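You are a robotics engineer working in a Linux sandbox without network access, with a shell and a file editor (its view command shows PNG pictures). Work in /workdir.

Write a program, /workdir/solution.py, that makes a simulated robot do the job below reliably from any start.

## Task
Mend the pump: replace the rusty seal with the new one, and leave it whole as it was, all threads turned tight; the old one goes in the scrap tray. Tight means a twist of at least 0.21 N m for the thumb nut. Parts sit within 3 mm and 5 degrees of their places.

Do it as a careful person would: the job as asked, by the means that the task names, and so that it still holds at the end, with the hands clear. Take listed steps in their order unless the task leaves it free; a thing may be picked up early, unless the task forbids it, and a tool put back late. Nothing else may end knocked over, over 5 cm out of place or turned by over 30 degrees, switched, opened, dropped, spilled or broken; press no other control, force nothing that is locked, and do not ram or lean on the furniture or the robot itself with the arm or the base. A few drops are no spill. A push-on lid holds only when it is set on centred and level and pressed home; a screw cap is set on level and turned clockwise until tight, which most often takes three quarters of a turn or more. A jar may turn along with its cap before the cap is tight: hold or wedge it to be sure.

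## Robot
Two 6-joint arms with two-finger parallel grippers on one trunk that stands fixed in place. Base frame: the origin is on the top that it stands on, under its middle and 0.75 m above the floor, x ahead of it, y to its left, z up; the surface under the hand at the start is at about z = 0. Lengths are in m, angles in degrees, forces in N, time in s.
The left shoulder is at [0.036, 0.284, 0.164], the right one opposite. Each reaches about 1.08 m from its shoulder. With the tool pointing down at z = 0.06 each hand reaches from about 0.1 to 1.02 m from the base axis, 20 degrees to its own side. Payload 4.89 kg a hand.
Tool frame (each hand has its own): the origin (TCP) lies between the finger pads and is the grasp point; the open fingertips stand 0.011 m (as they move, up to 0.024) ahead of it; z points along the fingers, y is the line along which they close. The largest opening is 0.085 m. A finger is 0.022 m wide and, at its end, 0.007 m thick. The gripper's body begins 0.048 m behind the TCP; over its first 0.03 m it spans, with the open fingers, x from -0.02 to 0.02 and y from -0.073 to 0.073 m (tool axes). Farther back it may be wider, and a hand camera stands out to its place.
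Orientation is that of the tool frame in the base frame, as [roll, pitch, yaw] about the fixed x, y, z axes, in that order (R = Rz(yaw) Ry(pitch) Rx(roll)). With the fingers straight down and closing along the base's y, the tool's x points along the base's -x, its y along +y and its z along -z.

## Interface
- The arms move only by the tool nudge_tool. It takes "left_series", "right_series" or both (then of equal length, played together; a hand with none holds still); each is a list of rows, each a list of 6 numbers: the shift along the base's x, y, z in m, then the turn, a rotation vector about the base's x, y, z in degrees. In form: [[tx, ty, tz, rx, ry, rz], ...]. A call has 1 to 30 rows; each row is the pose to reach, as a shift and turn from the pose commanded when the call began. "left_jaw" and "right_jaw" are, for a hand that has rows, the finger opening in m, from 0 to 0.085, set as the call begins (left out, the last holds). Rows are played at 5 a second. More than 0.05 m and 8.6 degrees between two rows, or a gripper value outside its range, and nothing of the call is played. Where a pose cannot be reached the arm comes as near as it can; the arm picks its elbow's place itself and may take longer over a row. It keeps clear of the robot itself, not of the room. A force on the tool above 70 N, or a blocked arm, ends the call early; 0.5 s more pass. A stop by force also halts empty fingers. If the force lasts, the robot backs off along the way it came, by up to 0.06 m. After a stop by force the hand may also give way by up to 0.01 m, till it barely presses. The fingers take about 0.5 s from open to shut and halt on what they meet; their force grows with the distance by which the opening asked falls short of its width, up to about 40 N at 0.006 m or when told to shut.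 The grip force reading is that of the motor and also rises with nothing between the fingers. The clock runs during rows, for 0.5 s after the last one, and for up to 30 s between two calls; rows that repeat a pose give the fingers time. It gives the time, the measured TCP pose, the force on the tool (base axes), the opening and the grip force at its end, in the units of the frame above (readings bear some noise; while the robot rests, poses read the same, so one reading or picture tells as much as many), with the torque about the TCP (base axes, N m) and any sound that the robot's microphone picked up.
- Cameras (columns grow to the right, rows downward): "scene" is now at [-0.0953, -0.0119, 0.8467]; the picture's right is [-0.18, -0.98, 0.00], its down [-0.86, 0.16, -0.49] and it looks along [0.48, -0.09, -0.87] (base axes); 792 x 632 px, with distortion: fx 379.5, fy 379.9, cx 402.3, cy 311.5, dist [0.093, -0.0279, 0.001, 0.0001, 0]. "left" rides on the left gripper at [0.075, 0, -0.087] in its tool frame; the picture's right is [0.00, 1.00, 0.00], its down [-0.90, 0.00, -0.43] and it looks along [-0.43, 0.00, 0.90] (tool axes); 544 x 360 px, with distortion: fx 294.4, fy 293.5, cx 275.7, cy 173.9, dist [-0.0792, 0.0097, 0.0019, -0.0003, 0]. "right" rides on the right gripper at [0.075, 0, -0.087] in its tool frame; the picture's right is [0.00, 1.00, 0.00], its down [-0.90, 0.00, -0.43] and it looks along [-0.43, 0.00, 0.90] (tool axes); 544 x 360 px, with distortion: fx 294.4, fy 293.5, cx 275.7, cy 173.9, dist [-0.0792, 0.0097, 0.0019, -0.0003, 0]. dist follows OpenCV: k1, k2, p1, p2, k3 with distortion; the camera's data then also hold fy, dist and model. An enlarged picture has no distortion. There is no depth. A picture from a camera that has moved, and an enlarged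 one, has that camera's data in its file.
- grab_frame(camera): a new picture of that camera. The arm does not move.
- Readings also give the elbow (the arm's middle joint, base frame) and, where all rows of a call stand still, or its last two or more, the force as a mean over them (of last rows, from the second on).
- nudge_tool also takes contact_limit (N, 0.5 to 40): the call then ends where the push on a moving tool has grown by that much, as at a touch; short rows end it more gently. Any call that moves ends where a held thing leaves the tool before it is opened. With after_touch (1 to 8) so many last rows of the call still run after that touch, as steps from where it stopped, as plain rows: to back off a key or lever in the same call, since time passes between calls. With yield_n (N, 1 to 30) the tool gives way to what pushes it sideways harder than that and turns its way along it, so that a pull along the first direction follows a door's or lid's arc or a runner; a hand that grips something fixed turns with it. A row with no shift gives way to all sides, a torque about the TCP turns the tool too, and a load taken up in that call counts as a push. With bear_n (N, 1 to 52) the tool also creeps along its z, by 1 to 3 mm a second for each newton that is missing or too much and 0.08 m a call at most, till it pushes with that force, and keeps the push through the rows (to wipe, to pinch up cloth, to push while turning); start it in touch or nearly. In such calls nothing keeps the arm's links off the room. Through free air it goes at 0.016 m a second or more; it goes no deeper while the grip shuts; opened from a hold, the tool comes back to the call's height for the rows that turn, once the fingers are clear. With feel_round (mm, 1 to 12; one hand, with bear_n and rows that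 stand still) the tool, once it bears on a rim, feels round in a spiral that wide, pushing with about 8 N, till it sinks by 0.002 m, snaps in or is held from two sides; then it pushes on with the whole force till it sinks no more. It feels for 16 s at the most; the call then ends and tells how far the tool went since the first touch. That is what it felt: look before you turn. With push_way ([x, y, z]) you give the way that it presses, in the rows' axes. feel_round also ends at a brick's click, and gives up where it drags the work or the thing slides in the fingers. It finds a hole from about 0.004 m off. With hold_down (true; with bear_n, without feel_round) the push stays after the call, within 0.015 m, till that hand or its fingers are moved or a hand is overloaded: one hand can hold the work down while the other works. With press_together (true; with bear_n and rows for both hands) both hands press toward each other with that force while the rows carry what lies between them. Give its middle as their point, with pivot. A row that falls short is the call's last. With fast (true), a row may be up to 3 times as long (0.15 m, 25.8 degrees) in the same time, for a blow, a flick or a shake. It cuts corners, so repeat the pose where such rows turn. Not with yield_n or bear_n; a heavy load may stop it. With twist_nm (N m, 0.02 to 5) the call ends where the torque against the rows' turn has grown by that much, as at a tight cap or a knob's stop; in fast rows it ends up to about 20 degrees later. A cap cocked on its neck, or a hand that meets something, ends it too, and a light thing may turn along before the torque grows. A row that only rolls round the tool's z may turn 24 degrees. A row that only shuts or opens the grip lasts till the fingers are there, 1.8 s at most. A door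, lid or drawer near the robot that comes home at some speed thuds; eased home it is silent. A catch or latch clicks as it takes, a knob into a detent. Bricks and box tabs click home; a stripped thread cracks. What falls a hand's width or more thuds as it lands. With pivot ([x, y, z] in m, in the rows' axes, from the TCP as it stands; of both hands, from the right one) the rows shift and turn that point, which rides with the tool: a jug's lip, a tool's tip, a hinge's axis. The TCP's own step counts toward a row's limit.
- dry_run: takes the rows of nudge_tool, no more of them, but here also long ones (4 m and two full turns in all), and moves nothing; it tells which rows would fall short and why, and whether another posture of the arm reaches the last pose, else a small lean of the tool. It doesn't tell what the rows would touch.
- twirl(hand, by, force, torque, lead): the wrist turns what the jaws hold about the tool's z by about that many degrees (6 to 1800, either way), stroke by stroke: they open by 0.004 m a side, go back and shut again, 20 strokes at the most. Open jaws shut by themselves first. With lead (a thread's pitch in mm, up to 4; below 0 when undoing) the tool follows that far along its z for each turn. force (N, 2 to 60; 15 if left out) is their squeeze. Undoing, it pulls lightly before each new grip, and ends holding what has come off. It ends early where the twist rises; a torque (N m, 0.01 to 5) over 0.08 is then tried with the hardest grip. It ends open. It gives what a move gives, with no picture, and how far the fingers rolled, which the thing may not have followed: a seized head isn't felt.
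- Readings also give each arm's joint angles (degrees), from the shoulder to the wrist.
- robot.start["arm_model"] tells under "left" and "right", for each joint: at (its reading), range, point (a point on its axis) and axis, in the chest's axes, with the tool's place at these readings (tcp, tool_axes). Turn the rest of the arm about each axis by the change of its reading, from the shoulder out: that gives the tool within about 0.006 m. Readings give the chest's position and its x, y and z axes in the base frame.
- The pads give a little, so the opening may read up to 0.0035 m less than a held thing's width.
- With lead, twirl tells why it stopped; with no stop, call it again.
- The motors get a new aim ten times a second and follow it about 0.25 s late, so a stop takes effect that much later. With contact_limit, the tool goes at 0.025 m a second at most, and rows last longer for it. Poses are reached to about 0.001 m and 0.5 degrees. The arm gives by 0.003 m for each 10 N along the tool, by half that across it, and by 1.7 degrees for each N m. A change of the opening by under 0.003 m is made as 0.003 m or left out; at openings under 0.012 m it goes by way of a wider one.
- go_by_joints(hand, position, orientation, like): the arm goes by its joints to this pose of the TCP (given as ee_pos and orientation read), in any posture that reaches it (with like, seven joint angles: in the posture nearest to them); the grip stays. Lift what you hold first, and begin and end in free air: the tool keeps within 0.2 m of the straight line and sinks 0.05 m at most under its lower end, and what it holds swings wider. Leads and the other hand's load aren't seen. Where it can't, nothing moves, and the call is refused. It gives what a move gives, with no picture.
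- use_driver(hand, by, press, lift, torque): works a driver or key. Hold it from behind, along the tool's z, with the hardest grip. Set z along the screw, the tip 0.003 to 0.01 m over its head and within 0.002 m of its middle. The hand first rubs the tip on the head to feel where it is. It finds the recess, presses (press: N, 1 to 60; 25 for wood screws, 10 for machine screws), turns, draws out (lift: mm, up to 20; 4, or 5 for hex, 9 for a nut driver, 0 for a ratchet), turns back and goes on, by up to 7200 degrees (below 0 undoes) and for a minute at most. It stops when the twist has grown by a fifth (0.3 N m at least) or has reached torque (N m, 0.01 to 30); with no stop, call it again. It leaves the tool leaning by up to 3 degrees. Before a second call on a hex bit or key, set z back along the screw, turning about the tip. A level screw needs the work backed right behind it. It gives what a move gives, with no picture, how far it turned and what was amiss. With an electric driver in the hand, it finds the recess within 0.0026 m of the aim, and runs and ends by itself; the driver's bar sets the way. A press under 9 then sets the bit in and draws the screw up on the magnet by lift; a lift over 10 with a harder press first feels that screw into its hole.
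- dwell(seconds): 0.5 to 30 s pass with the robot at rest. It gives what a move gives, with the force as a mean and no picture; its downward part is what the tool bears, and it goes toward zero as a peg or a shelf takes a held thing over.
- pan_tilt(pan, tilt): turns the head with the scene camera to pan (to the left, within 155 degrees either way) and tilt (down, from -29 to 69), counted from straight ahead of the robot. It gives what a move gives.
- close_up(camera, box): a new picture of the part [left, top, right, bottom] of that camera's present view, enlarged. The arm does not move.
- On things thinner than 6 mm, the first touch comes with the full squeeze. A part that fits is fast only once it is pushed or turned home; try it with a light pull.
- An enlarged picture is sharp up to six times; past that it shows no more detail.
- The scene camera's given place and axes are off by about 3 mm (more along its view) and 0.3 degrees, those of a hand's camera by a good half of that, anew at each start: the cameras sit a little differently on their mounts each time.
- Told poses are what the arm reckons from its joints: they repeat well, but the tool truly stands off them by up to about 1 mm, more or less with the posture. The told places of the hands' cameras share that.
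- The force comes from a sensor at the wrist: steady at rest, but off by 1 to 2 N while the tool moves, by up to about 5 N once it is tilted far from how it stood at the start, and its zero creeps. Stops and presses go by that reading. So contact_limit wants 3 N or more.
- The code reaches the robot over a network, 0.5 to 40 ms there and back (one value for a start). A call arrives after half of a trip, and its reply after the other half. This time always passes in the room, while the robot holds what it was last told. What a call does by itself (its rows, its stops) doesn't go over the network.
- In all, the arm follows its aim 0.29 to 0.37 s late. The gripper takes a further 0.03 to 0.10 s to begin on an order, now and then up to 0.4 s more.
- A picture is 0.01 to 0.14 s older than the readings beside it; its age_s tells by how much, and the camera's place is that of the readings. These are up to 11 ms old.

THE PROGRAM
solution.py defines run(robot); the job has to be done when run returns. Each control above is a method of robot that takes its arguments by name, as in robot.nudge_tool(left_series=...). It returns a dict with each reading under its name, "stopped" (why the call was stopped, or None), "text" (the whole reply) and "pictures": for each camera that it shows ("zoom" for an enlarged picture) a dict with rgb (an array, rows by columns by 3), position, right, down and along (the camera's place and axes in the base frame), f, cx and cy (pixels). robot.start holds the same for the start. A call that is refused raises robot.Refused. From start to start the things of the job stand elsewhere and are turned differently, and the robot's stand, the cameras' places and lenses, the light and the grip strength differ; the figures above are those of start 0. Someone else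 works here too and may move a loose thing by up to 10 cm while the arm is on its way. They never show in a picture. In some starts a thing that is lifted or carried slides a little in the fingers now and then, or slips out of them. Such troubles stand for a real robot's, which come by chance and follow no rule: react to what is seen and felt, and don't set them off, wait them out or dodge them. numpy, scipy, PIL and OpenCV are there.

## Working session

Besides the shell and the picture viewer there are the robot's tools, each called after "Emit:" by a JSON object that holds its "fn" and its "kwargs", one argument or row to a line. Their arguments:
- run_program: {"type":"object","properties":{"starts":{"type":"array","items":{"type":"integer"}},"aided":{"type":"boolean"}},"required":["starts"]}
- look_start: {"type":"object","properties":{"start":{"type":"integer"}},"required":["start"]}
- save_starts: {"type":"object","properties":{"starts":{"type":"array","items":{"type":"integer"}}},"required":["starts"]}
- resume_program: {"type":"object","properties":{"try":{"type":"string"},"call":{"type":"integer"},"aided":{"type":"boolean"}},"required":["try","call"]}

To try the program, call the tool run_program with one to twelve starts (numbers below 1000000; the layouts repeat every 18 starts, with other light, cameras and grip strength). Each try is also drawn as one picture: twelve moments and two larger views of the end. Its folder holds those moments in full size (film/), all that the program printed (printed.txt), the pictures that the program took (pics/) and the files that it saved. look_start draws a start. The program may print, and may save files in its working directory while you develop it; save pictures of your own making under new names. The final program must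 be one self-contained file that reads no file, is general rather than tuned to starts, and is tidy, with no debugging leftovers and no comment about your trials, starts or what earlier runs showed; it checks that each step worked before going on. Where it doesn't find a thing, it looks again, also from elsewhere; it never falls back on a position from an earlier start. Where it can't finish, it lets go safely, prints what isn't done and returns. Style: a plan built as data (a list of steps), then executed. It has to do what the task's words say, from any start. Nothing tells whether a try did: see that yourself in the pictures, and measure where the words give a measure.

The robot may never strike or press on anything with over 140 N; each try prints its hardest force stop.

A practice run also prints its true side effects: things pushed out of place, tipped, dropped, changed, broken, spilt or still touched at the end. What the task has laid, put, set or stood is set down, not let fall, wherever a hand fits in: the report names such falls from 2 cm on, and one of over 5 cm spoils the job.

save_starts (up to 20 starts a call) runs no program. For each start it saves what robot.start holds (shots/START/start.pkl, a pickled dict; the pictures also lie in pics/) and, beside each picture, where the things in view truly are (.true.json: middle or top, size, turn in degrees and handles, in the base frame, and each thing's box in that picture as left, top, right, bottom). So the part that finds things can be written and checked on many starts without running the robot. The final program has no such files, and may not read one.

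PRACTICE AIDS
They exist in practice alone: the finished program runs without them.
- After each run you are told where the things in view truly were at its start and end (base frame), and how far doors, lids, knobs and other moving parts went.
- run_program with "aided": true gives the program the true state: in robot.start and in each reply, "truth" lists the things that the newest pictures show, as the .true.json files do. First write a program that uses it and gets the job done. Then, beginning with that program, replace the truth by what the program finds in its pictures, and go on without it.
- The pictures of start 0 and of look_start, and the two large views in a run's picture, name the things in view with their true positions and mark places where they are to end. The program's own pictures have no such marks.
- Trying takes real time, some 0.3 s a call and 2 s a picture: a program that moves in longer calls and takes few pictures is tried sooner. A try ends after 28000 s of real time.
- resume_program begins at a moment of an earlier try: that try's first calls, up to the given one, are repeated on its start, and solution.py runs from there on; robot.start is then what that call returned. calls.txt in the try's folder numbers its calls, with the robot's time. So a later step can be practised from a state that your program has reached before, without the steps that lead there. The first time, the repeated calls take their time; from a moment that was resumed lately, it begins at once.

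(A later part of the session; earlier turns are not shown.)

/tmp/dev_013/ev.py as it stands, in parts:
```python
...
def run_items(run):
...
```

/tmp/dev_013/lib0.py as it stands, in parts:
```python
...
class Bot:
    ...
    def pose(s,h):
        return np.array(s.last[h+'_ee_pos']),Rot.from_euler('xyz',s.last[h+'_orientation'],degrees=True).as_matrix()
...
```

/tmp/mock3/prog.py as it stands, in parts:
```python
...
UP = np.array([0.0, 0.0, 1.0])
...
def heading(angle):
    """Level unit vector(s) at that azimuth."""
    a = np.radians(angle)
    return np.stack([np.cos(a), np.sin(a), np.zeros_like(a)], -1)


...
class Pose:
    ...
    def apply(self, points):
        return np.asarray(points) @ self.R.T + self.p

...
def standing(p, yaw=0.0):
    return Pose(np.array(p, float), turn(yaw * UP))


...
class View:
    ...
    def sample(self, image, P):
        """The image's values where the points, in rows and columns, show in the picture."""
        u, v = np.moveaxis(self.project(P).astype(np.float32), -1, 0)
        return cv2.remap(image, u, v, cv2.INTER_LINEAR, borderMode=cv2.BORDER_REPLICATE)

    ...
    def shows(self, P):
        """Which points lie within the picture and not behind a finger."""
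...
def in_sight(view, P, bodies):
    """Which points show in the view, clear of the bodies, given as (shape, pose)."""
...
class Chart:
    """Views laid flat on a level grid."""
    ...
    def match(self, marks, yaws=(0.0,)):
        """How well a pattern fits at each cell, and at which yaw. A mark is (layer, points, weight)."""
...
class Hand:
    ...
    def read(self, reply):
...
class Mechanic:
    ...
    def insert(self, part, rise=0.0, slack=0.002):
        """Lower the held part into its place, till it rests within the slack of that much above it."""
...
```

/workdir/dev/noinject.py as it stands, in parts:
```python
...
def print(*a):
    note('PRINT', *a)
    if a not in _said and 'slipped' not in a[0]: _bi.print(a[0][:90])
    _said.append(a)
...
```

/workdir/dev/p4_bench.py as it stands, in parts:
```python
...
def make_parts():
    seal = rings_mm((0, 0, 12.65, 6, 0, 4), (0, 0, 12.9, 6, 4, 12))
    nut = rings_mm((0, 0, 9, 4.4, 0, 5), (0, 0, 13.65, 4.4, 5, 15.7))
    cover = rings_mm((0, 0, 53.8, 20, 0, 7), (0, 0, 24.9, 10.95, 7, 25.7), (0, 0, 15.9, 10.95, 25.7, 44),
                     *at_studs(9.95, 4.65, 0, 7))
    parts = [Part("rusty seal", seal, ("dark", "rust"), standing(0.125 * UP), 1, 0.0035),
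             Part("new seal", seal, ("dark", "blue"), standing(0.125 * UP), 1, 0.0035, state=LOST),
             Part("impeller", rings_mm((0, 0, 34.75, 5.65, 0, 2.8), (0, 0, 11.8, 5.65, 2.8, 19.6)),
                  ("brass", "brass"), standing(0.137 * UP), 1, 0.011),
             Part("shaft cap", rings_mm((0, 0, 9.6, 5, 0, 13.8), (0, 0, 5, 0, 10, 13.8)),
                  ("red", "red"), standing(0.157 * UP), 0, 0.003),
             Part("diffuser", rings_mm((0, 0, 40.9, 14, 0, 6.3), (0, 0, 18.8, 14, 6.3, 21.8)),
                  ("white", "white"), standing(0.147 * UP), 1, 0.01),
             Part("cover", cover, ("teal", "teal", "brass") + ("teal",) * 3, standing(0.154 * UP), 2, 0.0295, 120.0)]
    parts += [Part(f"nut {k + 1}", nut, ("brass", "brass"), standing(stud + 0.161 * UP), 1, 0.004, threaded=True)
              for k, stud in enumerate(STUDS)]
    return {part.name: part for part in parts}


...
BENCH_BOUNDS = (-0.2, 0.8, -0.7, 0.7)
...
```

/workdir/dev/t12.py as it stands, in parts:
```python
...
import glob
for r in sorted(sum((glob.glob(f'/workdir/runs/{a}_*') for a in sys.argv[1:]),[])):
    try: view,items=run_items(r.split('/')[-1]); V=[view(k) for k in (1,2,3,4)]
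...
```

```bash
cd /workdir; for k in 212 203 205 209; do echo == $k; grep -E "^STEP|confirm (new seal|diffuser)" runs/015_start$k/log.txt | grep -B1 -E "confirm" | grep -v "^--" | sed -E 's/ tilt.*share/ share/; s/TRUE.*//' | awk '/STEP/{printf "\n%s:",$0; next}{printf " %s/%s",$(NF-4),$NF}'; echo; done; cat dev/t11.py
```

```text
== 212

STEP find the pump and the scrap tray: 0.82/0.12
STEP take out the diffuser: 0.81/0.99 0.84/0.99 0.80/0.85 0.78/0.90 0.78/0.97
STEP fit the new seal: 0.78/0.93 0.85/0.94 0.85/0.93 0.82/0.75 0.83/0.91 0.77/0.88 0.84/0.91 0.87/0.91 0.83/0.91 0.79/0.98
STEP fit the diffuser: 0.76/0.98 0.78/0.85 0.79/0.73 0.76/0.83 0.88/0.97
== 203

STEP find the pump and the scrap tray: 0.79/0.32
STEP take out the diffuser: 0.81/0.99 0.81/0.98 0.78/0.93 0.79/0.88 0.77/0.99
STEP fit the new seal: 0.82/0.92 0.84/0.94 0.81/0.90 0.79/0.75 0.80/0.94 0.74/0.89 0.81/0.91 0.81/0.93 0.79/0.93 0.77/0.97
STEP fit the diffuser: 0.76/0.99 0.01/0.19
STEP fit the diffuser: 0.71/0.78 0.83/0.94 0.81/0.91 0.75/0.65 0.75/0.45 0.78/0.97 0.75/1.00 0.76/0.93 0.74/0.84 0.70/0.92 0.84/0.98
== 205

STEP find the pump and the scrap tray: 0.83/0.37
STEP take out the diffuser: 0.80/0.99 0.83/0.99 0.75/0.98 0.73/0.93 0.74/1.00
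STEP fit the new seal: 0.78/0.89 0.80/0.90 0.82/0.87 0.83/0.79 0.80/0.92 0.70/0.89 0.80/0.91 0.83/0.91 0.82/0.92 0.69/0.99
STEP fit the diffuser: 0.77/1.00 0.74/1.00 0.67/1.00 0.63/0.95 0.81/0.99
== 209

STEP find the pump and the scrap tray: 0.89/0.60
STEP take out the diffuser: 0.80/0.95 0.83/0.81 0.81/0.67 0.77/0.68 0.76/0.66
STEP fit the new seal: 0.73/0.89 0.84/0.88 0.84/0.89 0.79/0.91 0.73/0.97
STEP fit the diffuser: 0.77/0.57 0.77/0.56 0.74/0.62 0.69/0.64 0.83/0.81
exec(open('/workdir/dev/ev.py').read())
import collections
P=make_parts(); out=collections.defaultdict(list)
for run in sys.argv[1:]:
    view,items=run_items(run); pump=None
    for k,l in items:
        m=re.match(r'   pump True (\[.*?\]) yaw (\S+)',l)
        if m: pump=standing(np.r_[eval(m[1]),0]/1000,float(m[2]))
        m=re.match(r'   confirm (.*?) (True|False) (\[.*?\]) tilt (\S+) yaw (\S+) share (\S+) n (\d+) col (\S+)',l)
        if m and float(m[6])>0.33 and (float(m[4])<2 or float(m[4])>178) and pump:
            q=P[m[1]]; pose=standing(np.array(eval(m[3]))/1000,float(m[5]))
            if float(m[4])>90: pose=Pose(pose.p,turn(np.array([180.,0,0])))
            v=view(k); c=q.colour_share([v],pose,[(HOUSING,pump),(MOTOR,pump)])
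            out[re.sub(r' \d','',m[1])+(' inv' if float(m[4])>90 else '')].append((round(c-max(.9-1.2*float(m[6]),.1),2),round(c,2),float(m[8]),float(m[6]),run[-3:],k))
for k,v in out.items(): print(k,len(v),'median new %.2f old %.2f'%(np.median([x[1] for x in v]),np.median([x[2] for x in v])),sorted(v)[:3])
```

```bash
cd /workdir; cat > dev/t13.py <<'E'
import sys; sys.path.insert(0,'/workdir/dev')
exec(open('/workdir/dev/ev.py').read())
import glob,collections
P=make_parts(); rows=[]
for r in sorted(sum((glob.glob(f'/workdir/runs/{a}_*') for a in ('015','013')),[])):
    view,items=run_items(r.split('/')[-1]); V=[view(k) for k in (1,2,3,4)]
    ch=Chart(V,BENCH_BOUNDS,0.004)
    us=[np.median(v.sample(v.tints,ch.cells)[v.shows(ch.cells)&(np.abs(ch.cells[...,0]-0.3)<0.25)],0) for v in V]
    row={'bench':np.median(us,0)}; acc=collections.defaultdict(list)
    for k,l in items:
        m=re.match(r'   confirm (.*?) True (\[.*?\]) tilt (\S+) yaw (\S+) share (\S+) n (\d+)',l)
        if m and float(m[3])<2 and k>12:
            n=re.sub(r' \d','',m[1])
            if len(acc[n])>=4: continue
            q=P[m[1]]; pose=standing(np.array(eval(m[2]))/1000,float(m[4])); v=view(k)
            x,y,R,b,lo,hi=q.shape[0 if n in('diffuser','cover','impeller','shaft cap') else 1]
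            pts=pose.apply((0.7*R+0.3*b)*heading(np.arange(0,360,10.))+hi*UP); s=in_sight(v,pts,[(q.shape,pose)])
            if s.sum()>5: acc[n].append(np.median(v.sample(v.tints,pts[None])[0][s],0))
    for n in acc:
        if acc[n]: row[n]=np.median(acc[n],0)
    rows.append(row); print(r[-3:],np.ptp(us,axis=0)[:2].round(2),' '.join('%s %.2f %.2f'%(k[:4],*v[:2]) for k,v in sorted(row.items())))
for n in rows[0]:
    A=np.array([np.r_[r[n][:2],r['bench'][:2]] for r in rows if n in r])
    print(n,A[:,:2].mean(0).round(2),'sd',A[:,:2].std(0).round(3),'sd after',(A[:,:2]-A[:,2:]).std(0).round(3))
E
python dev/t13.py
```

```text
109 [0.01 0.01] benc 0.21 -0.32 cove -0.55 0.09 diff 0.07 -0.13 impe 0.35 -1.20 new  -0.48 0.57 nut 0.30 -1.02 rust 0.47 -0.32 shaf 1.11 -0.16
112 [0.01 0.02] benc 0.15 -0.33 cove -0.61 0.08 diff 0.02 -0.14 impe 0.29 -1.21 new  -0.55 0.56 nut 0.20 -0.92 rust 0.42 -0.33 shaf 1.06 -0.17
114 [0.01 0.02] benc 0.20 -0.31 cove -0.55 0.10 diff 0.06 -0.13 impe 0.33 -1.18 new  -0.50 0.56 nut 0.24 -0.90 rust 0.46 -0.31 shaf 1.10 -0.16
115 [0.01 0.02] benc 0.14 -0.27 cove -0.61 0.14 diff 0.00 -0.09 impe 0.27 -1.09 new  -0.54 0.59 nut 0.19 -0.86 rust 0.40 -0.26 shaf 1.03 -0.10
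116 [0.01 0.02] benc 0.16 -0.28 cove -0.59 0.13 diff 0.02 -0.09 impe 0.29 -1.09 new  -0.55 0.60 nut 0.21 -0.87 rust 0.42 -0.27 shaf 1.06 -0.11
117 [0.01 0.01] benc 0.17 -0.29 cove -0.58 0.12 diff 0.03 -0.10 impe 0.30 -1.13 new  -0.55 0.60 nut 0.22 -0.89 rust 0.43 -0.28 shaf 1.07 -0.13
118 [0.01 0.01] benc 0.18 -0.30 cove -0.59 0.12 diff 0.04 -0.11 impe 0.31 -1.17 new  -0.62 0.62 nut 0.22 -0.88 rust 0.43 -0.30 shaf 1.07 -0.13
120 [0.01 0.02] benc 0.19 -0.31 cove -0.55 0.10 diff 0.05 -0.12 impe 0.33 -1.15 new  -0.61 0.60 nut 0.23 -0.88 rust 0.45 -0.30 shaf 1.08 -0.15
121 [0.01 0.01] benc 0.18 -0.26 cove -0.61 0.16 diff 0.04 -0.08 impe 0.32 -1.17 new  -0.55 0.64 nut 0.22 -0.87 rust 0.45 -0.27 shaf 1.11 -0.09
123 [0.01 0.01] benc 0.14 -0.27 cove -0.61 0.14 diff 0.00 -0.08 impe 0.27 -1.11 new  -0.61 0.63 nut 0.23 -0.95 rust 0.40 -0.26 shaf 1.03 -0.10
124 [0.01 0.02] benc 0.16 -0.29 cove -0.60 0.12 diff 0.02 -0.11 impe 0.30 -1.17 new  -0.55 0.60 nut 0.21 -0.90 rust 0.43 -0.29 shaf 1.06 -0.13
125 [0.01 0.01] benc 0.14 -0.23 cove -0.62 0.18 diff 0.00 -0.05 impe 0.26 -1.04 new  -0.57 0.65 nut 0.19 -0.83 rust 0.39 -0.22 shaf 1.04 -0.06
198 [0.02 0.03] benc 0.15 -0.24 cove -0.62 0.17 diff 0.01 -0.06 impe 0.29 -1.12 new  -0.57 0.65 nut 0.21 -0.85 rust 0.41 -0.24 shaf 1.05 -0.07
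199 [0.01 0.02] benc 0.14 -0.29 cove -0.61 0.12 diff 0.01 -0.10 impe 0.28 -1.13 new  -0.54 0.58 nut 0.19 -0.89 rust 0.41 -0.29 shaf 1.04 -0.13
200 [0.01 0.01] benc 0.12 -0.22 cove -0.65 0.19 diff -0.02 -0.04 impe 0.24 -1.03 new  -0.70 0.68 nut 0.16 -0.81 rust 0.36 -0.21 shaf 1.02 -0.05
201 [0.   0.01] benc 0.15 -0.30 cove -0.59 0.10 diff 0.02 -0.12 impe 0.30 -1.18 new  -0.49 0.56 nut 0.21 -0.91 rust 0.43 -0.30 shaf 1.06 -0.14
203 [0.01 0.02] benc 0.16 -0.31 cove -0.60 0.10 diff 0.02 -0.13 impe 0.29 -1.16 new  -0.48 0.54 nut 0.20 -0.91 rust 0.42 -0.31 shaf 1.06 -0.16
204 [0.01 0.01] benc 0.20 -0.33 cove -0.54 0.07 diff 0.07 -0.15 impe 0.35 -1.19 new  -0.48 0.54 nut 0.25 -0.91 rust 0.47 -0.33 shaf 1.10 -0.18
205 [0.01 0.01] benc 0.16 -0.27 cove -0.60 0.13 diff 0.01 -0.09 impe 0.28 -1.12 new  -0.53 0.59 nut 0.20 -0.87 rust 0.41 -0.27 shaf 1.06 -0.11
208 [0.01 0.01] benc 0.18 -0.27 cove -0.57 0.14 diff 0.04 -0.09 impe 0.31 -1.08 new  -0.61 0.63 nut 0.23 -0.86 rust 0.44 -0.27 shaf 1.08 -0.11
209 [0.01 0.02] benc 0.23 -0.33 cove -0.52 0.08 diff 0.09 -0.15 impe 0.37 -1.21 new  -0.47 0.56 nut 0.29 -0.95 rust 0.49 -0.33 shaf 1.12 -0.17
211 [0.01 0.01] benc 0.13 -0.22 cove -0.62 0.18 diff -0.00 -0.05 impe 0.27 -1.04 new  -0.55 0.63 nut 0.18 -0.80 rust 0.39 -0.22 shaf 1.02 -0.06
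212 [0.01 0.02] benc 0.18 -0.32 cove -0.56 0.09 diff 0.05 -0.13 impe 0.32 -1.16 new  -0.41 0.52 nut 0.23 -0.92 rust 0.45 -0.32 shaf 1.07 -0.16
215 [0.01 0.01] benc 0.18 -0.32 cove -0.57 0.09 diff 0.05 -0.13 impe 0.31 -1.18 new  -0.51 0.57 nut 0.23 -0.92 rust 0.45 -0.31 shaf 1.08 -0.16
bench [ 0.17 -0.29] sd [0.027 0.034] sd after [0. 0.]
nut [ 0.22 -0.89] sd [0.03  0.046] sd after [0.012 0.029]
cover [-0.59  0.12] sd [0.031 0.033] sd after [0.011 0.004]
diffuser [ 0.03 -0.1 ] sd [0.026 0.03 ] sd after [0.004 0.004]
shaft cap [ 1.07 -0.12] sd [0.028 0.037] sd after [0.009 0.005]
impeller [ 0.3  -1.14] sd [0.029 0.052] sd after [0.007 0.026]
rusty seal [ 0.43 -0.28] sd [0.029 0.035] sd after [0.006 0.003]
new seal [-0.54  0.6 ] sd [0.06 0.04] sd after [0.051 0.019]
```

```bash
cd /workdir; rm -rf /tmp/dev_015; cp -r dev /tmp/dev_015; cat dev/trace.py; cat dev/noinject.py; cat dev/build.sh; cat dev/ed.py
```

```text
# ---- tracing of the vision results (development only)
_R = [None]; _fits = []
_said = []
def print(*a):
    note('PRINT', *a)
    if a not in _said: _bi.print(a[0][:110])
    _said.append(a)
    if _said.count(a) >= 3: raise RuntimeError('dev: same trouble thrice')
def _mm(v): return (np.array(v) * 1000).round(1).tolist()
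_NAMES = {'cover': 'pump cover', 'diffuser': 'diffuser plate'}
def _true(part, pose):
    name = 'thumb nut' if 'nut' in part.name else _NAMES.get(part.name, part.name)
    c = pose.apply(part.height / 2 * UP)
    xs = sorted((x for x in _R[0].truth if x['name'] == name), key=lambda x: np.linalg.norm(np.array(x['centre']) - c))
    return 'TRUE %s tilt %s yaw %s' % (xs[0]['centre'], xs[0].get('tilt'), xs[0]['yaw']) if xs else ''
_fit_edges = fit_edges
def fit_edges(*a, **k):
    f = _fit_edges(*a, **k); _fits.append(f); del _fits[:-40]; return f
def _wrap(cls, name, after):
    fn = getattr(cls, name)
    def w(self, *a, **k):
        t = _time.time(); r = fn(self, *a, **k); after(self, r, *a, **k)
        if _time.time() - t > 6 and cls is Bench: note('   SLOW', name, round(_time.time() - t))
        return r
    setattr(cls, name, w)
def _confirm(s, r, part, views, *a, **k):
    f = _fits[-1]; note('   confirm', part.name, r, _mm(f.pose.p), 'tilt %.1f yaw %.1f share %.2f n %d col %.2f' % (f.pose.tilt, f.pose.yaw, f.share, sum(f.counts), part.colour_share(views, f.pose, s.bodies(but=part))), _true(part, f.pose))
_wrap(Bench, 'confirm', _confirm)
_wrap(Bench, 'fit_pump', lambda s, r, views, *a, **k: note('   pump', bool(r), _mm((r or _fits[-1]).pose.p)[:2], 'yaw %.2f share %.2f worst %.2f n %d views %d' % ((r or _fits[-1]).pose.yaw, (r or _fits[-1]).share, (r or _fits[-1]).worst, sum((r or _fits[-1]).counts), len(views)), ('mount %s %s' % (_mm(r.mount.p), turn_between(np.eye(3), r.mount.R).round(2))) if r and k.get('mount_slack') else ''))
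_wrap(Bench, 'find_pump', lambda s, r, *a: note('   find_pump', r, s.pump and (_mm(s.pump.p), s.pump.yaw)))
_wrap(Bench, 'sightings', lambda s, r, part, *a: note('   sightings', part.name, [_mm(p) for p in r]))
_wrap(Bench, 'find_tray', lambda s, r, *a: note('   tray', r, s.tray and (_mm(s.tray.p), s.tray.yaw)))
_wrap(Mechanic, 'check_grip', lambda s, r: note('   grip', s.held.name, 'SLID' if r[1] else '', _mm(s.grip.p), 'tilt %.1f' % s.grip.tilt, 'steady %.2f slid %.2f n %d' % (_fits[-2].share, _fits[-1].share, sum(_fits[-2].counts)), 'slid at', _mm((r[0].tool.inverse() * _fits[-1].pose).p), 'world', _mm((r[0].tool * s.grip).p), _true(s.held, r[0].tool * s.grip)))
_wrap(Mechanic, 'grasp', lambda s, r, part: note('   grasped', part.name, _mm(s.grip.p), 'tilt %.1f' % s.grip.tilt))
_wrap(Mechanic, 'choose', lambda s, r, *a: note('   chose', _mm(r.p), 'yaw %.0f lean %.0f' % (r.yaw, 180 - r.tilt), 'dry', _R[0].dry))
_make_plan = make_plan
def make_plan(m):
    _R[0] = m.hand.robot; _R.append(m)
    def logged(task, action):
        def f(*a): note('STEP', task); return action(*a)
        return f
    return [(t, logged(t, a), p) for t, a, p in _make_plan(m)]


# ---- practice drops (development only): the fingers are opened for a moment while a part is carried
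_INJ = dict(left=None, count=0, rng=None, skipped=[])
_lift = Mechanic.lift
def _lift2(self):
    rng = _INJ['rng'] = _INJ['rng'] or np.random.default_rng(int(np.asarray(self.hand.robot.start['pictures']['right']['rgb']).sum()))
    high = self.hand.aim.p[2] > 0.1
    if _INJ['count'] < 0 and rng.random() < (0.42 if high else 0.2):
        _INJ['left'] = rng.uniform(0.018, 0.05) if rng.random() < 0.6 else rng.uniform(0.05, 0.3)
    return _lift(self)
Mechanic.lift = _lift2
_play = Hand.play
def _play2(self, rows, jaw=None, **options):
    m = _R[-1]
    if not m.held: _INJ['left'] = None
    if _INJ['left'] is not None:
        way = np.cumsum(np.linalg.norm(np.diff(np.array([np.zeros(6)] + list(rows))[:, :3], axis=0), axis=1))
        if way[-1] >= _INJ['left']:
            k = int(np.searchsorted(way, _INJ['left'])); _INJ['left'] = None; _INJ['count'] += 1
            _play(self, rows[:k + 1], jaw, **options)
            note('INJECT drop', m.held.name, _mm((self.pose * m.grip).p))
            _play(self, [np.zeros(6)], min(self.gap + 0.012, 0.085)); _play(self, [np.zeros(6)], 0.0)
            self.stopped = 'practice drop'
            return self.stopped
        _INJ['left'] -= way[-1]
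    return _play(self, rows, jaw, **options)
Hand.play = _play2
def print(*a):
    note('PRINT', *a)
    if a not in _said and 'slipped' not in a[0]: _bi.print(a[0][:90])
    _said.append(a)
_make_plan2 = make_plan
def make_plan(m):
    def tolerant(task, action):
        fails = []
        def f(*a):
            if any(p in _INJ['skipped'] for p in a): return
            try: return action(*a)
            except Trouble as e:
                if 'slipped' not in str(e): fails.append(e)
                if len(fails) < 3 and 'not found' not in str(e): raise
                print('SKIP ' + task + ': ' + str(e)); _INJ['skipped'] += a
                if len(_INJ['skipped']) > 2 or not a or m.held: raise RuntimeError('dev: gave up')
        return f
    return [(t, tolerant(t, a), p) for t, a, p in _make_plan2(m)]
#!/bin/bash
# build.sh [extra footer files]  -> solution.py
cd /workdir; cat dev/p1_geom.py dev/p2_vision.py dev/p3_hand.py dev/p4_bench.py dev/p5_job.py "$@" > solution.py
def edit(f,*pairs):
    s=open(f).read()
    for a,b in pairs:
        assert s.count(a)==1,(f,a,s.count(a))
        s=s.replace(a,b)
    open(f,'w').write(s)
def between(f,a,b,new):
    s=open(f).read(); i=s.index(a); j=s.index(b,i); open(f,'w').write(s[:i]+new+s[j:])
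P1,P2,P3,P4,P5=['/workdir/dev/'+n+'.py' for n in ('p1_geom','p2_vision','p3_hand','p4_bench','p5_job')]
```

```bash
cd /workdir; cat dev/mock.py; cat dev/inject.py
```

```text
"""toy stand-in for the robot: painter's renderer + kinematic contacts. usage: mock.py layout [drop=name:pose ...]"""
import sys,os,pickle,json,glob,time
W='/workdir/'; sys.path.insert(0,W+'dev')
src=''.join(open(W+'dev/'+n+'.py').read() for n in ('p1_geom','p2_vision','p3_hand','p4_bench','p5_job','harness','trace')+(('inject',) if os.environ.get('INJ') else ()))
lay=int(sys.argv[1]); opts=sys.argv[2:]; out=f'/tmp/mock{lay}'; os.makedirs(out,exist_ok=True); os.chdir(out)
for f in glob.glob('*'): os.remove(f)
open('prog.py','w').write(src); exec(compile(src,'prog.py','exec'))
rng=np.random.default_rng(lay+len(opts))
RGB=dict(teal=(55,105,120),blue=(55,95,180),brass=(170,130,40),red=(180,55,50),rust=(135,85,62),white=(215,207,188),dark=(40,40,42),wood=(165,138,103),floor=(175,115,95),paper=(190,190,190),steel=(170,170,175))
LAY={0:(.145,.1,.155,-.23,0,.097,-.118,.357,.308,-88),2:(.195,.1,.167,-.083,-124,.088,.171,.422,.36,-94),3:(.195,.15,.06,-.15,10,.344,.208,.5,.313,-89),5:(.195,.1,.19,-.11,30,.031,-.206,.467,.293,-88),
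 11:(.145,.05,.003,-.227,40,.385,.012,.374,.328,-91),14:(.145,0,.16,-.19,60,-.002,-.194,.4,.27,-100),16:(.195,.05,.2,-.26,90,.072,.093,.423,.216,-92),4:(.195,.1,.21,-.23,90,.258,-.096,.466,.287,-71)}[lay%18]
def ring_quads(shape,cols,n=36):
    Q,C=[],[]; o=heading(np.linspace(0,360,n+1))
    for (x,y,r,b,lo,hi),c in zip(shape,cols):
        prof=[(r,z) for z in np.linspace(lo,hi,int((hi-lo)/0.008)+2)]+[(q,hi) for q in np.linspace(r,b,int((r-b)/0.008)+2)[1:]]+([(b,z) for z in np.linspace(hi,lo,int((hi-lo)/0.008)+2)[1:]] if b else [(0,lo)])+[(q,lo) for q in np.linspace(b,r,int((r-b)/0.008)+2)[1:]]
        for (r0,z0),(r1,z1) in zip(prof,prof[1:]):
            if r0==r1==0: continue
            A,B=r0*o+(x,y,z0),r1*o+(x,y,z1); Q.append(np.stack([A[:-1],A[1:],B[1:],B[:-1]],1)); C+=[RGB[c]]*n
    return np.concatenate(Q),np.array(C,float)
def box_quads(lo,hi,c,step=0.015):
    Q=[]; lo,hi=np.array(lo,float),np.array(hi,float)
    for k in range(3):
        i,j=(k+1)%3,(k+2)%3; a=np.linspace(lo[i],hi[i],int((hi[i]-lo[i])/step)+2); b=np.linspace(lo[j],hi[j],int((hi[j]-lo[j])/step)+2)
        for s,v in((-1,lo[k]),(1,hi[k])):
            for a0,a1 in zip(a,a[1:]):
                for b0,b1 in zip(b,b[1:]):
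                    q=np.zeros((4,3)); q[:,k]=v; q[:,i]=(a0,a1,a1,a0); q[:,j]=(b0,b0,b1,b1); Q.append(q[::s])
    return np.array(Q),np.array([RGB[c]]*len(Q),float)
class Mock:
    class Refused(Exception): pass
    def __init__(s):
        st=pickle.load(open(W+'shots/0/start.pkl','rb')); s.start=dict(st); s.t=0; s.npic=0
        s.aim={h:Hand(s,h).pose for h in('left','right')}; s.pose=dict(s.aim); s.gap=0.085; s.F=np.zeros(3); s.T=np.zeros(3)
        p=st['pictures']['right']; s.p=p; s.seat=s.pose['right'].inverse()*View(p,Pose(np.zeros(3)),Pose(np.zeros(3)),0).camera
        s.mount=Pose(rng.normal(0,0.001,3),turn(rng.normal(0,0.1,3)))
        s.pump=standing([LAY[0],LAY[1],0]); s.tray=standing([LAY[2],LAY[3],0],LAY[4]); s.leaf=standing([LAY[7],LAY[8],0],LAY[9]+90)*standing([-0.0965,-0.21,0])
        s.parts=make_parts(); s.held=None; s.lifts={}
        for q in s.parts.values():
            q.pose=s.pump*q.seat; q.quads=ring_quads(q.shape,q.colours); q.fast='nut' in q.name or 'cap' in q.name; q.turned=0
        s.parts['new seal'].pose=standing([LAY[5],LAY[6],0])
        s.static=[(ring_quads(np.vstack([HOUSING,MOTOR]),['teal','teal','steel']+['teal']*3+['steel']*3+['teal']*2),s.pump),(box_quads((0,-.087,.12),(.035,-.054,.15),'brass'),s.pump),(box_quads((-.12,-.027,0),(.07,.027,.118),'dark'),standing([0,0,0])),(box_quads((0,0,0),(.32,.42,.002),'paper',.04),s.leaf*Pose(np.zeros(3),turn([0,-55,0])))]
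        s.static+=[(box_quads(a,b,'brass'),s.tray) for a,b in(((-.06,-.05,0),(-.057,.05,.028)),((.057,-.05,0),(.06,.05,.028)),((-.06,-.05,0),(.06,-.047,.028)),((-.06,.047,0),(.06,.05,.028)))]
        s.ground=[(box_quads((-1,-1.2,-.76),(1,1.2,-.75),'floor',.2),standing([0,0,0])),(box_quads((LAY[0]+.45,-1.2,-.7),(LAY[0]+.46,1.2,.3),'paper',.1),standing([0,0,0])),(box_quads((-.06,-.6,-.02),(LAY[0]+.45,.9,0),'wood',.05),standing([0,0,0])),(box_quads((-.06,-.05,0),(.06,.05,.004),'brass'),s.tray)]
        s.events=dict(o.split('=') for o in opts)
    def render(s,f,cx,cy,dist):
        told=s.pose['right']*s.seat; pic=dict(position=told.p.round(4),right=told.R[:,0],down=told.R[:,1],along=told.R[:,2],f=f,cx=cx,cy=cy,dist=dist,rgb=np.zeros((4,4,3)))
        v=View(pic,s.seat,s.mount,0); im=np.full((720,1088,3),120,np.uint8); tip=tip_reach(s.gap); g=s.gap/2
        fingers=[(box_quads((-.011,a,tip-.045),(.011,a+.008,tip),'dark',.008),s.pose['right']) for a in(g,-g-.008)]
        for group in [[x] for x in s.ground]+[s.static+[(q.quads,q.pose) for q in s.parts.values()]+fingers]:
            Q=np.concatenate([P.apply(q) for (q,c),P in group]); C=np.concatenate([c for (q,c),P in group])
            N=unit(np.cross(Q[:,2]-Q[:,0],Q[:,3]-Q[:,1])); M=Q.mean(1); L=(Q-v.camera.p)@v.camera.R
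            uv=v.project(Q); ok=(((v.camera.p-M)*N).sum(1)>0)&(L[...,2]>0.01).all(1)&(uv.max(1)>0).all(1)&(uv.min(1)<(544,360)).all(1)
            C=(C*((0.72+0.28*N[:,2]+0.05*N[:,0])*(1+0.8*np.clip(M[:,2],0,1)))[:,None]).clip(0,255); uv=((uv*2+0.5)*16).round().astype(np.int32)
            for k in sorted(np.nonzero(ok)[0],key=(-np.linalg.norm(M-v.camera.p,axis=1)).__getitem__): cv2.fillConvexPoly(im,uv[k],C[k].tolist(),8,4)
        pic['rgb']=(cv2.resize(im,(544,360),interpolation=cv2.INTER_AREA)+rng.normal(0,2,(360,544,3))).clip(0,255).astype(np.uint8)
        s.npic+=1; cv2.imwrite('%03d.png'%s.npic,pic['rgb'][:,:,::-1]); return pic
    def truth(s): return [dict(name='thumb nut' if 'nut' in q.name else _NAMES.get(q.name,q.name),centre=q.pose.apply(q.height/2*UP).round(4).tolist(),tilt=round(q.pose.tilt),yaw=round(q.pose.yaw)) for q in s.parts.values()]
    def grab_frame(s,camera): return dict(pictures={camera:s.render(s.p['f'],s.p['cx'],s.p['cy'],s.p['dist'])},truth=s.truth())
    def close_up(s,camera,box):
        assert 0<=box[0]<box[2]<=544 and 0<=box[1]<box[3]<=360,box
        k=360/(box[3]-box[1]); return dict(pictures={'zoom':s.render(s.p['f']*k,(s.p['cx']-box[0])*k,(s.p['cy']-box[1])*k,np.zeros(5))},truth=s.truth())
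    def dry_run(s,right_series): assert len(right_series)<=30; return {}
    def support(s,q,pose):
        if gap_xy(pose.p,s.pump.p)<0.08 and pose.p[2]>0.1:
            if 'nut' in q.name: return 0.1685 if min(gap_xy(pose.p,x) for x in s.pump.apply(STUDS))<0.001 else 0.1785
            return q.seat.p[2] if gap_xy(pose.p,s.pump.p)<(0.0012 if q.symmetry else 0.002) else 0.17
        return 0.004 if (np.abs(s.tray.inverse().apply(pose.p)[:2])<(.055,.045)).all() else 0.0
    def rest(s,q,tilt=None):
        a=q.pose.R[:,2]; t=q.pose.tilt if tilt is None else tilt; h=unit(at_height(a,0)) if tilt is None else heading(rng.uniform(0,360))
        c=q.centre; R=swing(a,UP if t<50 else h if t<130 else -UP)@q.pose.R; q.pose=Pose(c-R@q.middle,R); q.pose=q.pose.shifted((s.support(q,q.pose)-q.lowest(q.pose))*UP)
    def nudge_tool(s,left_series=None,right_series=None,right_jaw=None,contact_limit=None,twist_nm=None,bear_n=None,feel_round=None):
        h='left' if left_series else 'right'; rows=np.array(left_series or right_series); assert 1<=len(rows)<=30; a0=s.aim[h]; prev=a0; stop=None
        for r in rows:
            P=Pose(a0.p+r[:3],turn(r[3:])@a0.R); d=turn_between(prev.R,P.R)
            assert np.linalg.norm(P.p-prev.p)<=0.05 and (np.linalg.norm(d)<=8.6 or np.linalg.norm(d)<=24 and np.linalg.norm(np.cross(d,P.R[:,2]))<0.1),(r,d); prev=P
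        if right_jaw is not None:
            T=s.pose['right']
            if right_jaw>0.01:
                if s.held:
                    q,s.held=s.held,None
                    if not q.fast:
                        z=q.lowest(q.pose); s.rest(q)
                        if z-q.lowest(q.pose)>0.01: note('MOCK fall',z-q.lowest(q.pose))
                s.gap=right_jaw
            elif not s.held:
                s.gap=0
                for q in s.parts.values():
                    l=T.inverse().apply(q.pose.apply(q.shape[q.handle,4:].mean()*UP))
                    if abs(l[0])<0.01 and abs(l[1])<0.007 and 0.012<l[2]<0.027:
                        if not q.fast: q.pose=q.pose.shifted(-l[1]*T.R[:,1])
                        s.held,s.gap,s.grip=q,q.width,T.inverse()*q.pose; s.z0=T.p[2]; s.lifts[q.name]=s.lifts.get(q.name,0)+(not q.fast or 'cap' in q.name)
        for r in rows:
            s.t+=0.2; P=Pose(a0.p+r[:3],turn(r[3:])@a0.R); roll=turn_between(s.aim[h].R,P.R)@P.R[:,2]; s.aim[h]=s.pose[h]=P; q=s.held; s.F=np.zeros(3); s.T=np.zeros(3)
            if h=='left': continue
            assert abs(ArmShape(s.start,h).roll(P))<175
            for q2 in s.parts.values():
                if q2 is not q and 'move:'+q2.name in s.events and q2.pose.p[2]<0.01 and not q and np.linalg.norm(P.p-q2.pose.p)<0.14 and s.t>100: q2.pose=q2.pose.shifted(0.09*heading(float(s.events.pop('move:'+q2.name)))); note('MOCK moved')
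            c=s.parts['shaft cap']
            if not q and s.gap==0 and gap_xy(P.p,c.pose.p)<0.004 and P.p[2]-0.024<c.pose.p[2]+c.height-0.011: c.fast=True; stop="the commanded pose now lies on the row's line"; s.aim[h]=s.pose[h]=P.shifted(0.011*UP); note('MOCK snap'); break
            if not q: continue
            new=P*s.grip
            if 'nut' in q.name and abs(roll)>9 and abs(new.p[2]-0.165)<0.006:
                if not q.fast and roll>0: q.fast,q.turned=True,2160
                if q.fast:
                    q.turned-=roll; q.pose=standing(at_height(q.pose.p,0.161+max(q.turned,0)/360*PITCH)); q.fast=q.turned<=2160
                    if q.turned<-25 and twist_nm: stop='the torque grew'; s.T[2]=-.4; break
                    continue
            if q.fast:
                s.F[2]=(q.pose.p[2]-new.p[2])/0.0003
                if 'cap' in q.name and s.F[2]<-20: q.fast=False
                else: s.pose[h]=P.shifted((q.pose.p[2]-new.p[2])*UP); continue
            dip=max(s.support(q,new)-q.lowest(new),s.support(q,new)*(new.p[2]<0.1)-(P.apply([[x,0,tip_reach(s.gap)] for x in(-.011,.011)])[:,2].min()),0); s.F[2]=dip/0.0003; s.pose[h]=P.shifted(dip*UP); q.pose=s.pose[h]*s.grip
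            if 'cap' in q.name and s.F[2]>25 and new.p[2]>0.1: q.fast=True
            if contact_limit and s.F[2]>contact_limit: stop="the commanded pose now lies on the row's line"; s.aim[h]=s.pose[h]; s.F[2]=1; break
            k=f'{q.name}:{s.lifts[q.name]}'
            if 'slide:'+k in s.events and P.p[2]>s.z0+0.06: s.grip=s.grip.shifted(np.array(eval(s.events.pop('slide:'+k)))/1000); note('MOCK slide')
            if 'drop:'+k in s.events and P.p[2]>s.z0+0.06:
                x,y,z,t=eval(s.events.pop('drop:'+k)); q.pose=standing([x,y,z]); s.rest(q,t)
                if z: q.pose=q.pose.shifted((z-q.lowest(q.pose))*UP)
                s.held=None; s.gap=0; stop='the held thing left the tool'; note('MOCK drop',q.pose.p); break
        o=dict(s.start,time=s.t,stopped=stop,text='',pictures={}); s.t+=0.5
        for g in('left','right'):
            o[g+'_ee_pos']=s.pose[g].p.round(4).tolist(); o[g+'_orientation']=Rotation.from_matrix(s.pose[g].R).as_euler('xyz',degrees=True).round(1).tolist()
        o.update(right_ft_force=s.F.round(1).tolist(),right_ft_torque=s.T.tolist(),right_finger_gap=round(s.gap,4)); return o
m=Mock(); t0=time.time(); run(m)
_bi.print('sim %.0f s, real %.0f s, %d pictures'%(m.t,time.time()-t0,m.npic),'unused',m.events)
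_bi.print(' | '.join('%s %s %s'%(q.name,_mm((m.pump*q.seat).inverse().apply(q.pose.p)),q.fast) for q in m.parts.values()))


# ---- practice drops (development only): the fingers are opened for a moment while a part is carried
_INJ = dict(left=None, count=0, rng=None, skipped=[])
_lift = Mechanic.lift
def _lift2(self):
    rng = _INJ['rng'] = _INJ['rng'] or np.random.default_rng(int(np.asarray(self.hand.robot.start['pictures']['right']['rgb']).sum()))
    high = self.hand.aim.p[2] > 0.1
    if _INJ['count'] < 5 and rng.random() < (0.42 if high else 0.2):
        _INJ['left'] = rng.uniform(0.018, 0.05) if rng.random() < 0.6 else rng.uniform(0.05, 0.3)
    return _lift(self)
Mechanic.lift = _lift2
_play = Hand.play
def _play2(self, rows, jaw=None, **options):
    m = _R[-1]
    if not m.held: _INJ['left'] = None
    if _INJ['left'] is not None:
        way = np.cumsum(np.linalg.norm(np.diff(np.array([np.zeros(6)] + list(rows))[:, :3], axis=0), axis=1))
        if way[-1] >= _INJ['left']:
            k = int(np.searchsorted(way, _INJ['left'])); _INJ['left'] = None; _INJ['count'] += 1
            _play(self, rows[:k + 1], jaw, **options)
            note('INJECT drop', m.held.name, _mm((self.pose * m.grip).p))
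            _play(self, [np.zeros(6)], min(self.gap + 0.012, 0.085)); _play(self, [np.zeros(6)], 0.0)
            self.stopped = 'practice drop'
            return self.stopped
        _INJ['left'] -= way[-1]
    return _play(self, rows, jaw, **options)
Hand.play = _play2
def print(*a):
    note('PRINT', *a)
    if a not in _said and 'slipped' not in a[0]: _bi.print(a[0][:90])
    _said.append(a)
_make_plan2 = make_plan
def make_plan(m):
    def tolerant(task, action):
        fails = []
        def f(*a):
            if any(p in _INJ['skipped'] for p in a): return
            try: return action(*a)
            except Trouble as e:
                if 'slipped' not in str(e): fails.append(e)
                if len(fails) < 3 and 'not found' not in str(e): raise
                print('SKIP ' + task + ': ' + str(e)); _INJ['skipped'] += a
                if len(_INJ['skipped']) > 2 or not a or m.held: raise RuntimeError('dev: gave up')
        return f
    return [(t, tolerant(t, a), p) for t, a, p in _make_plan2(m)]
```

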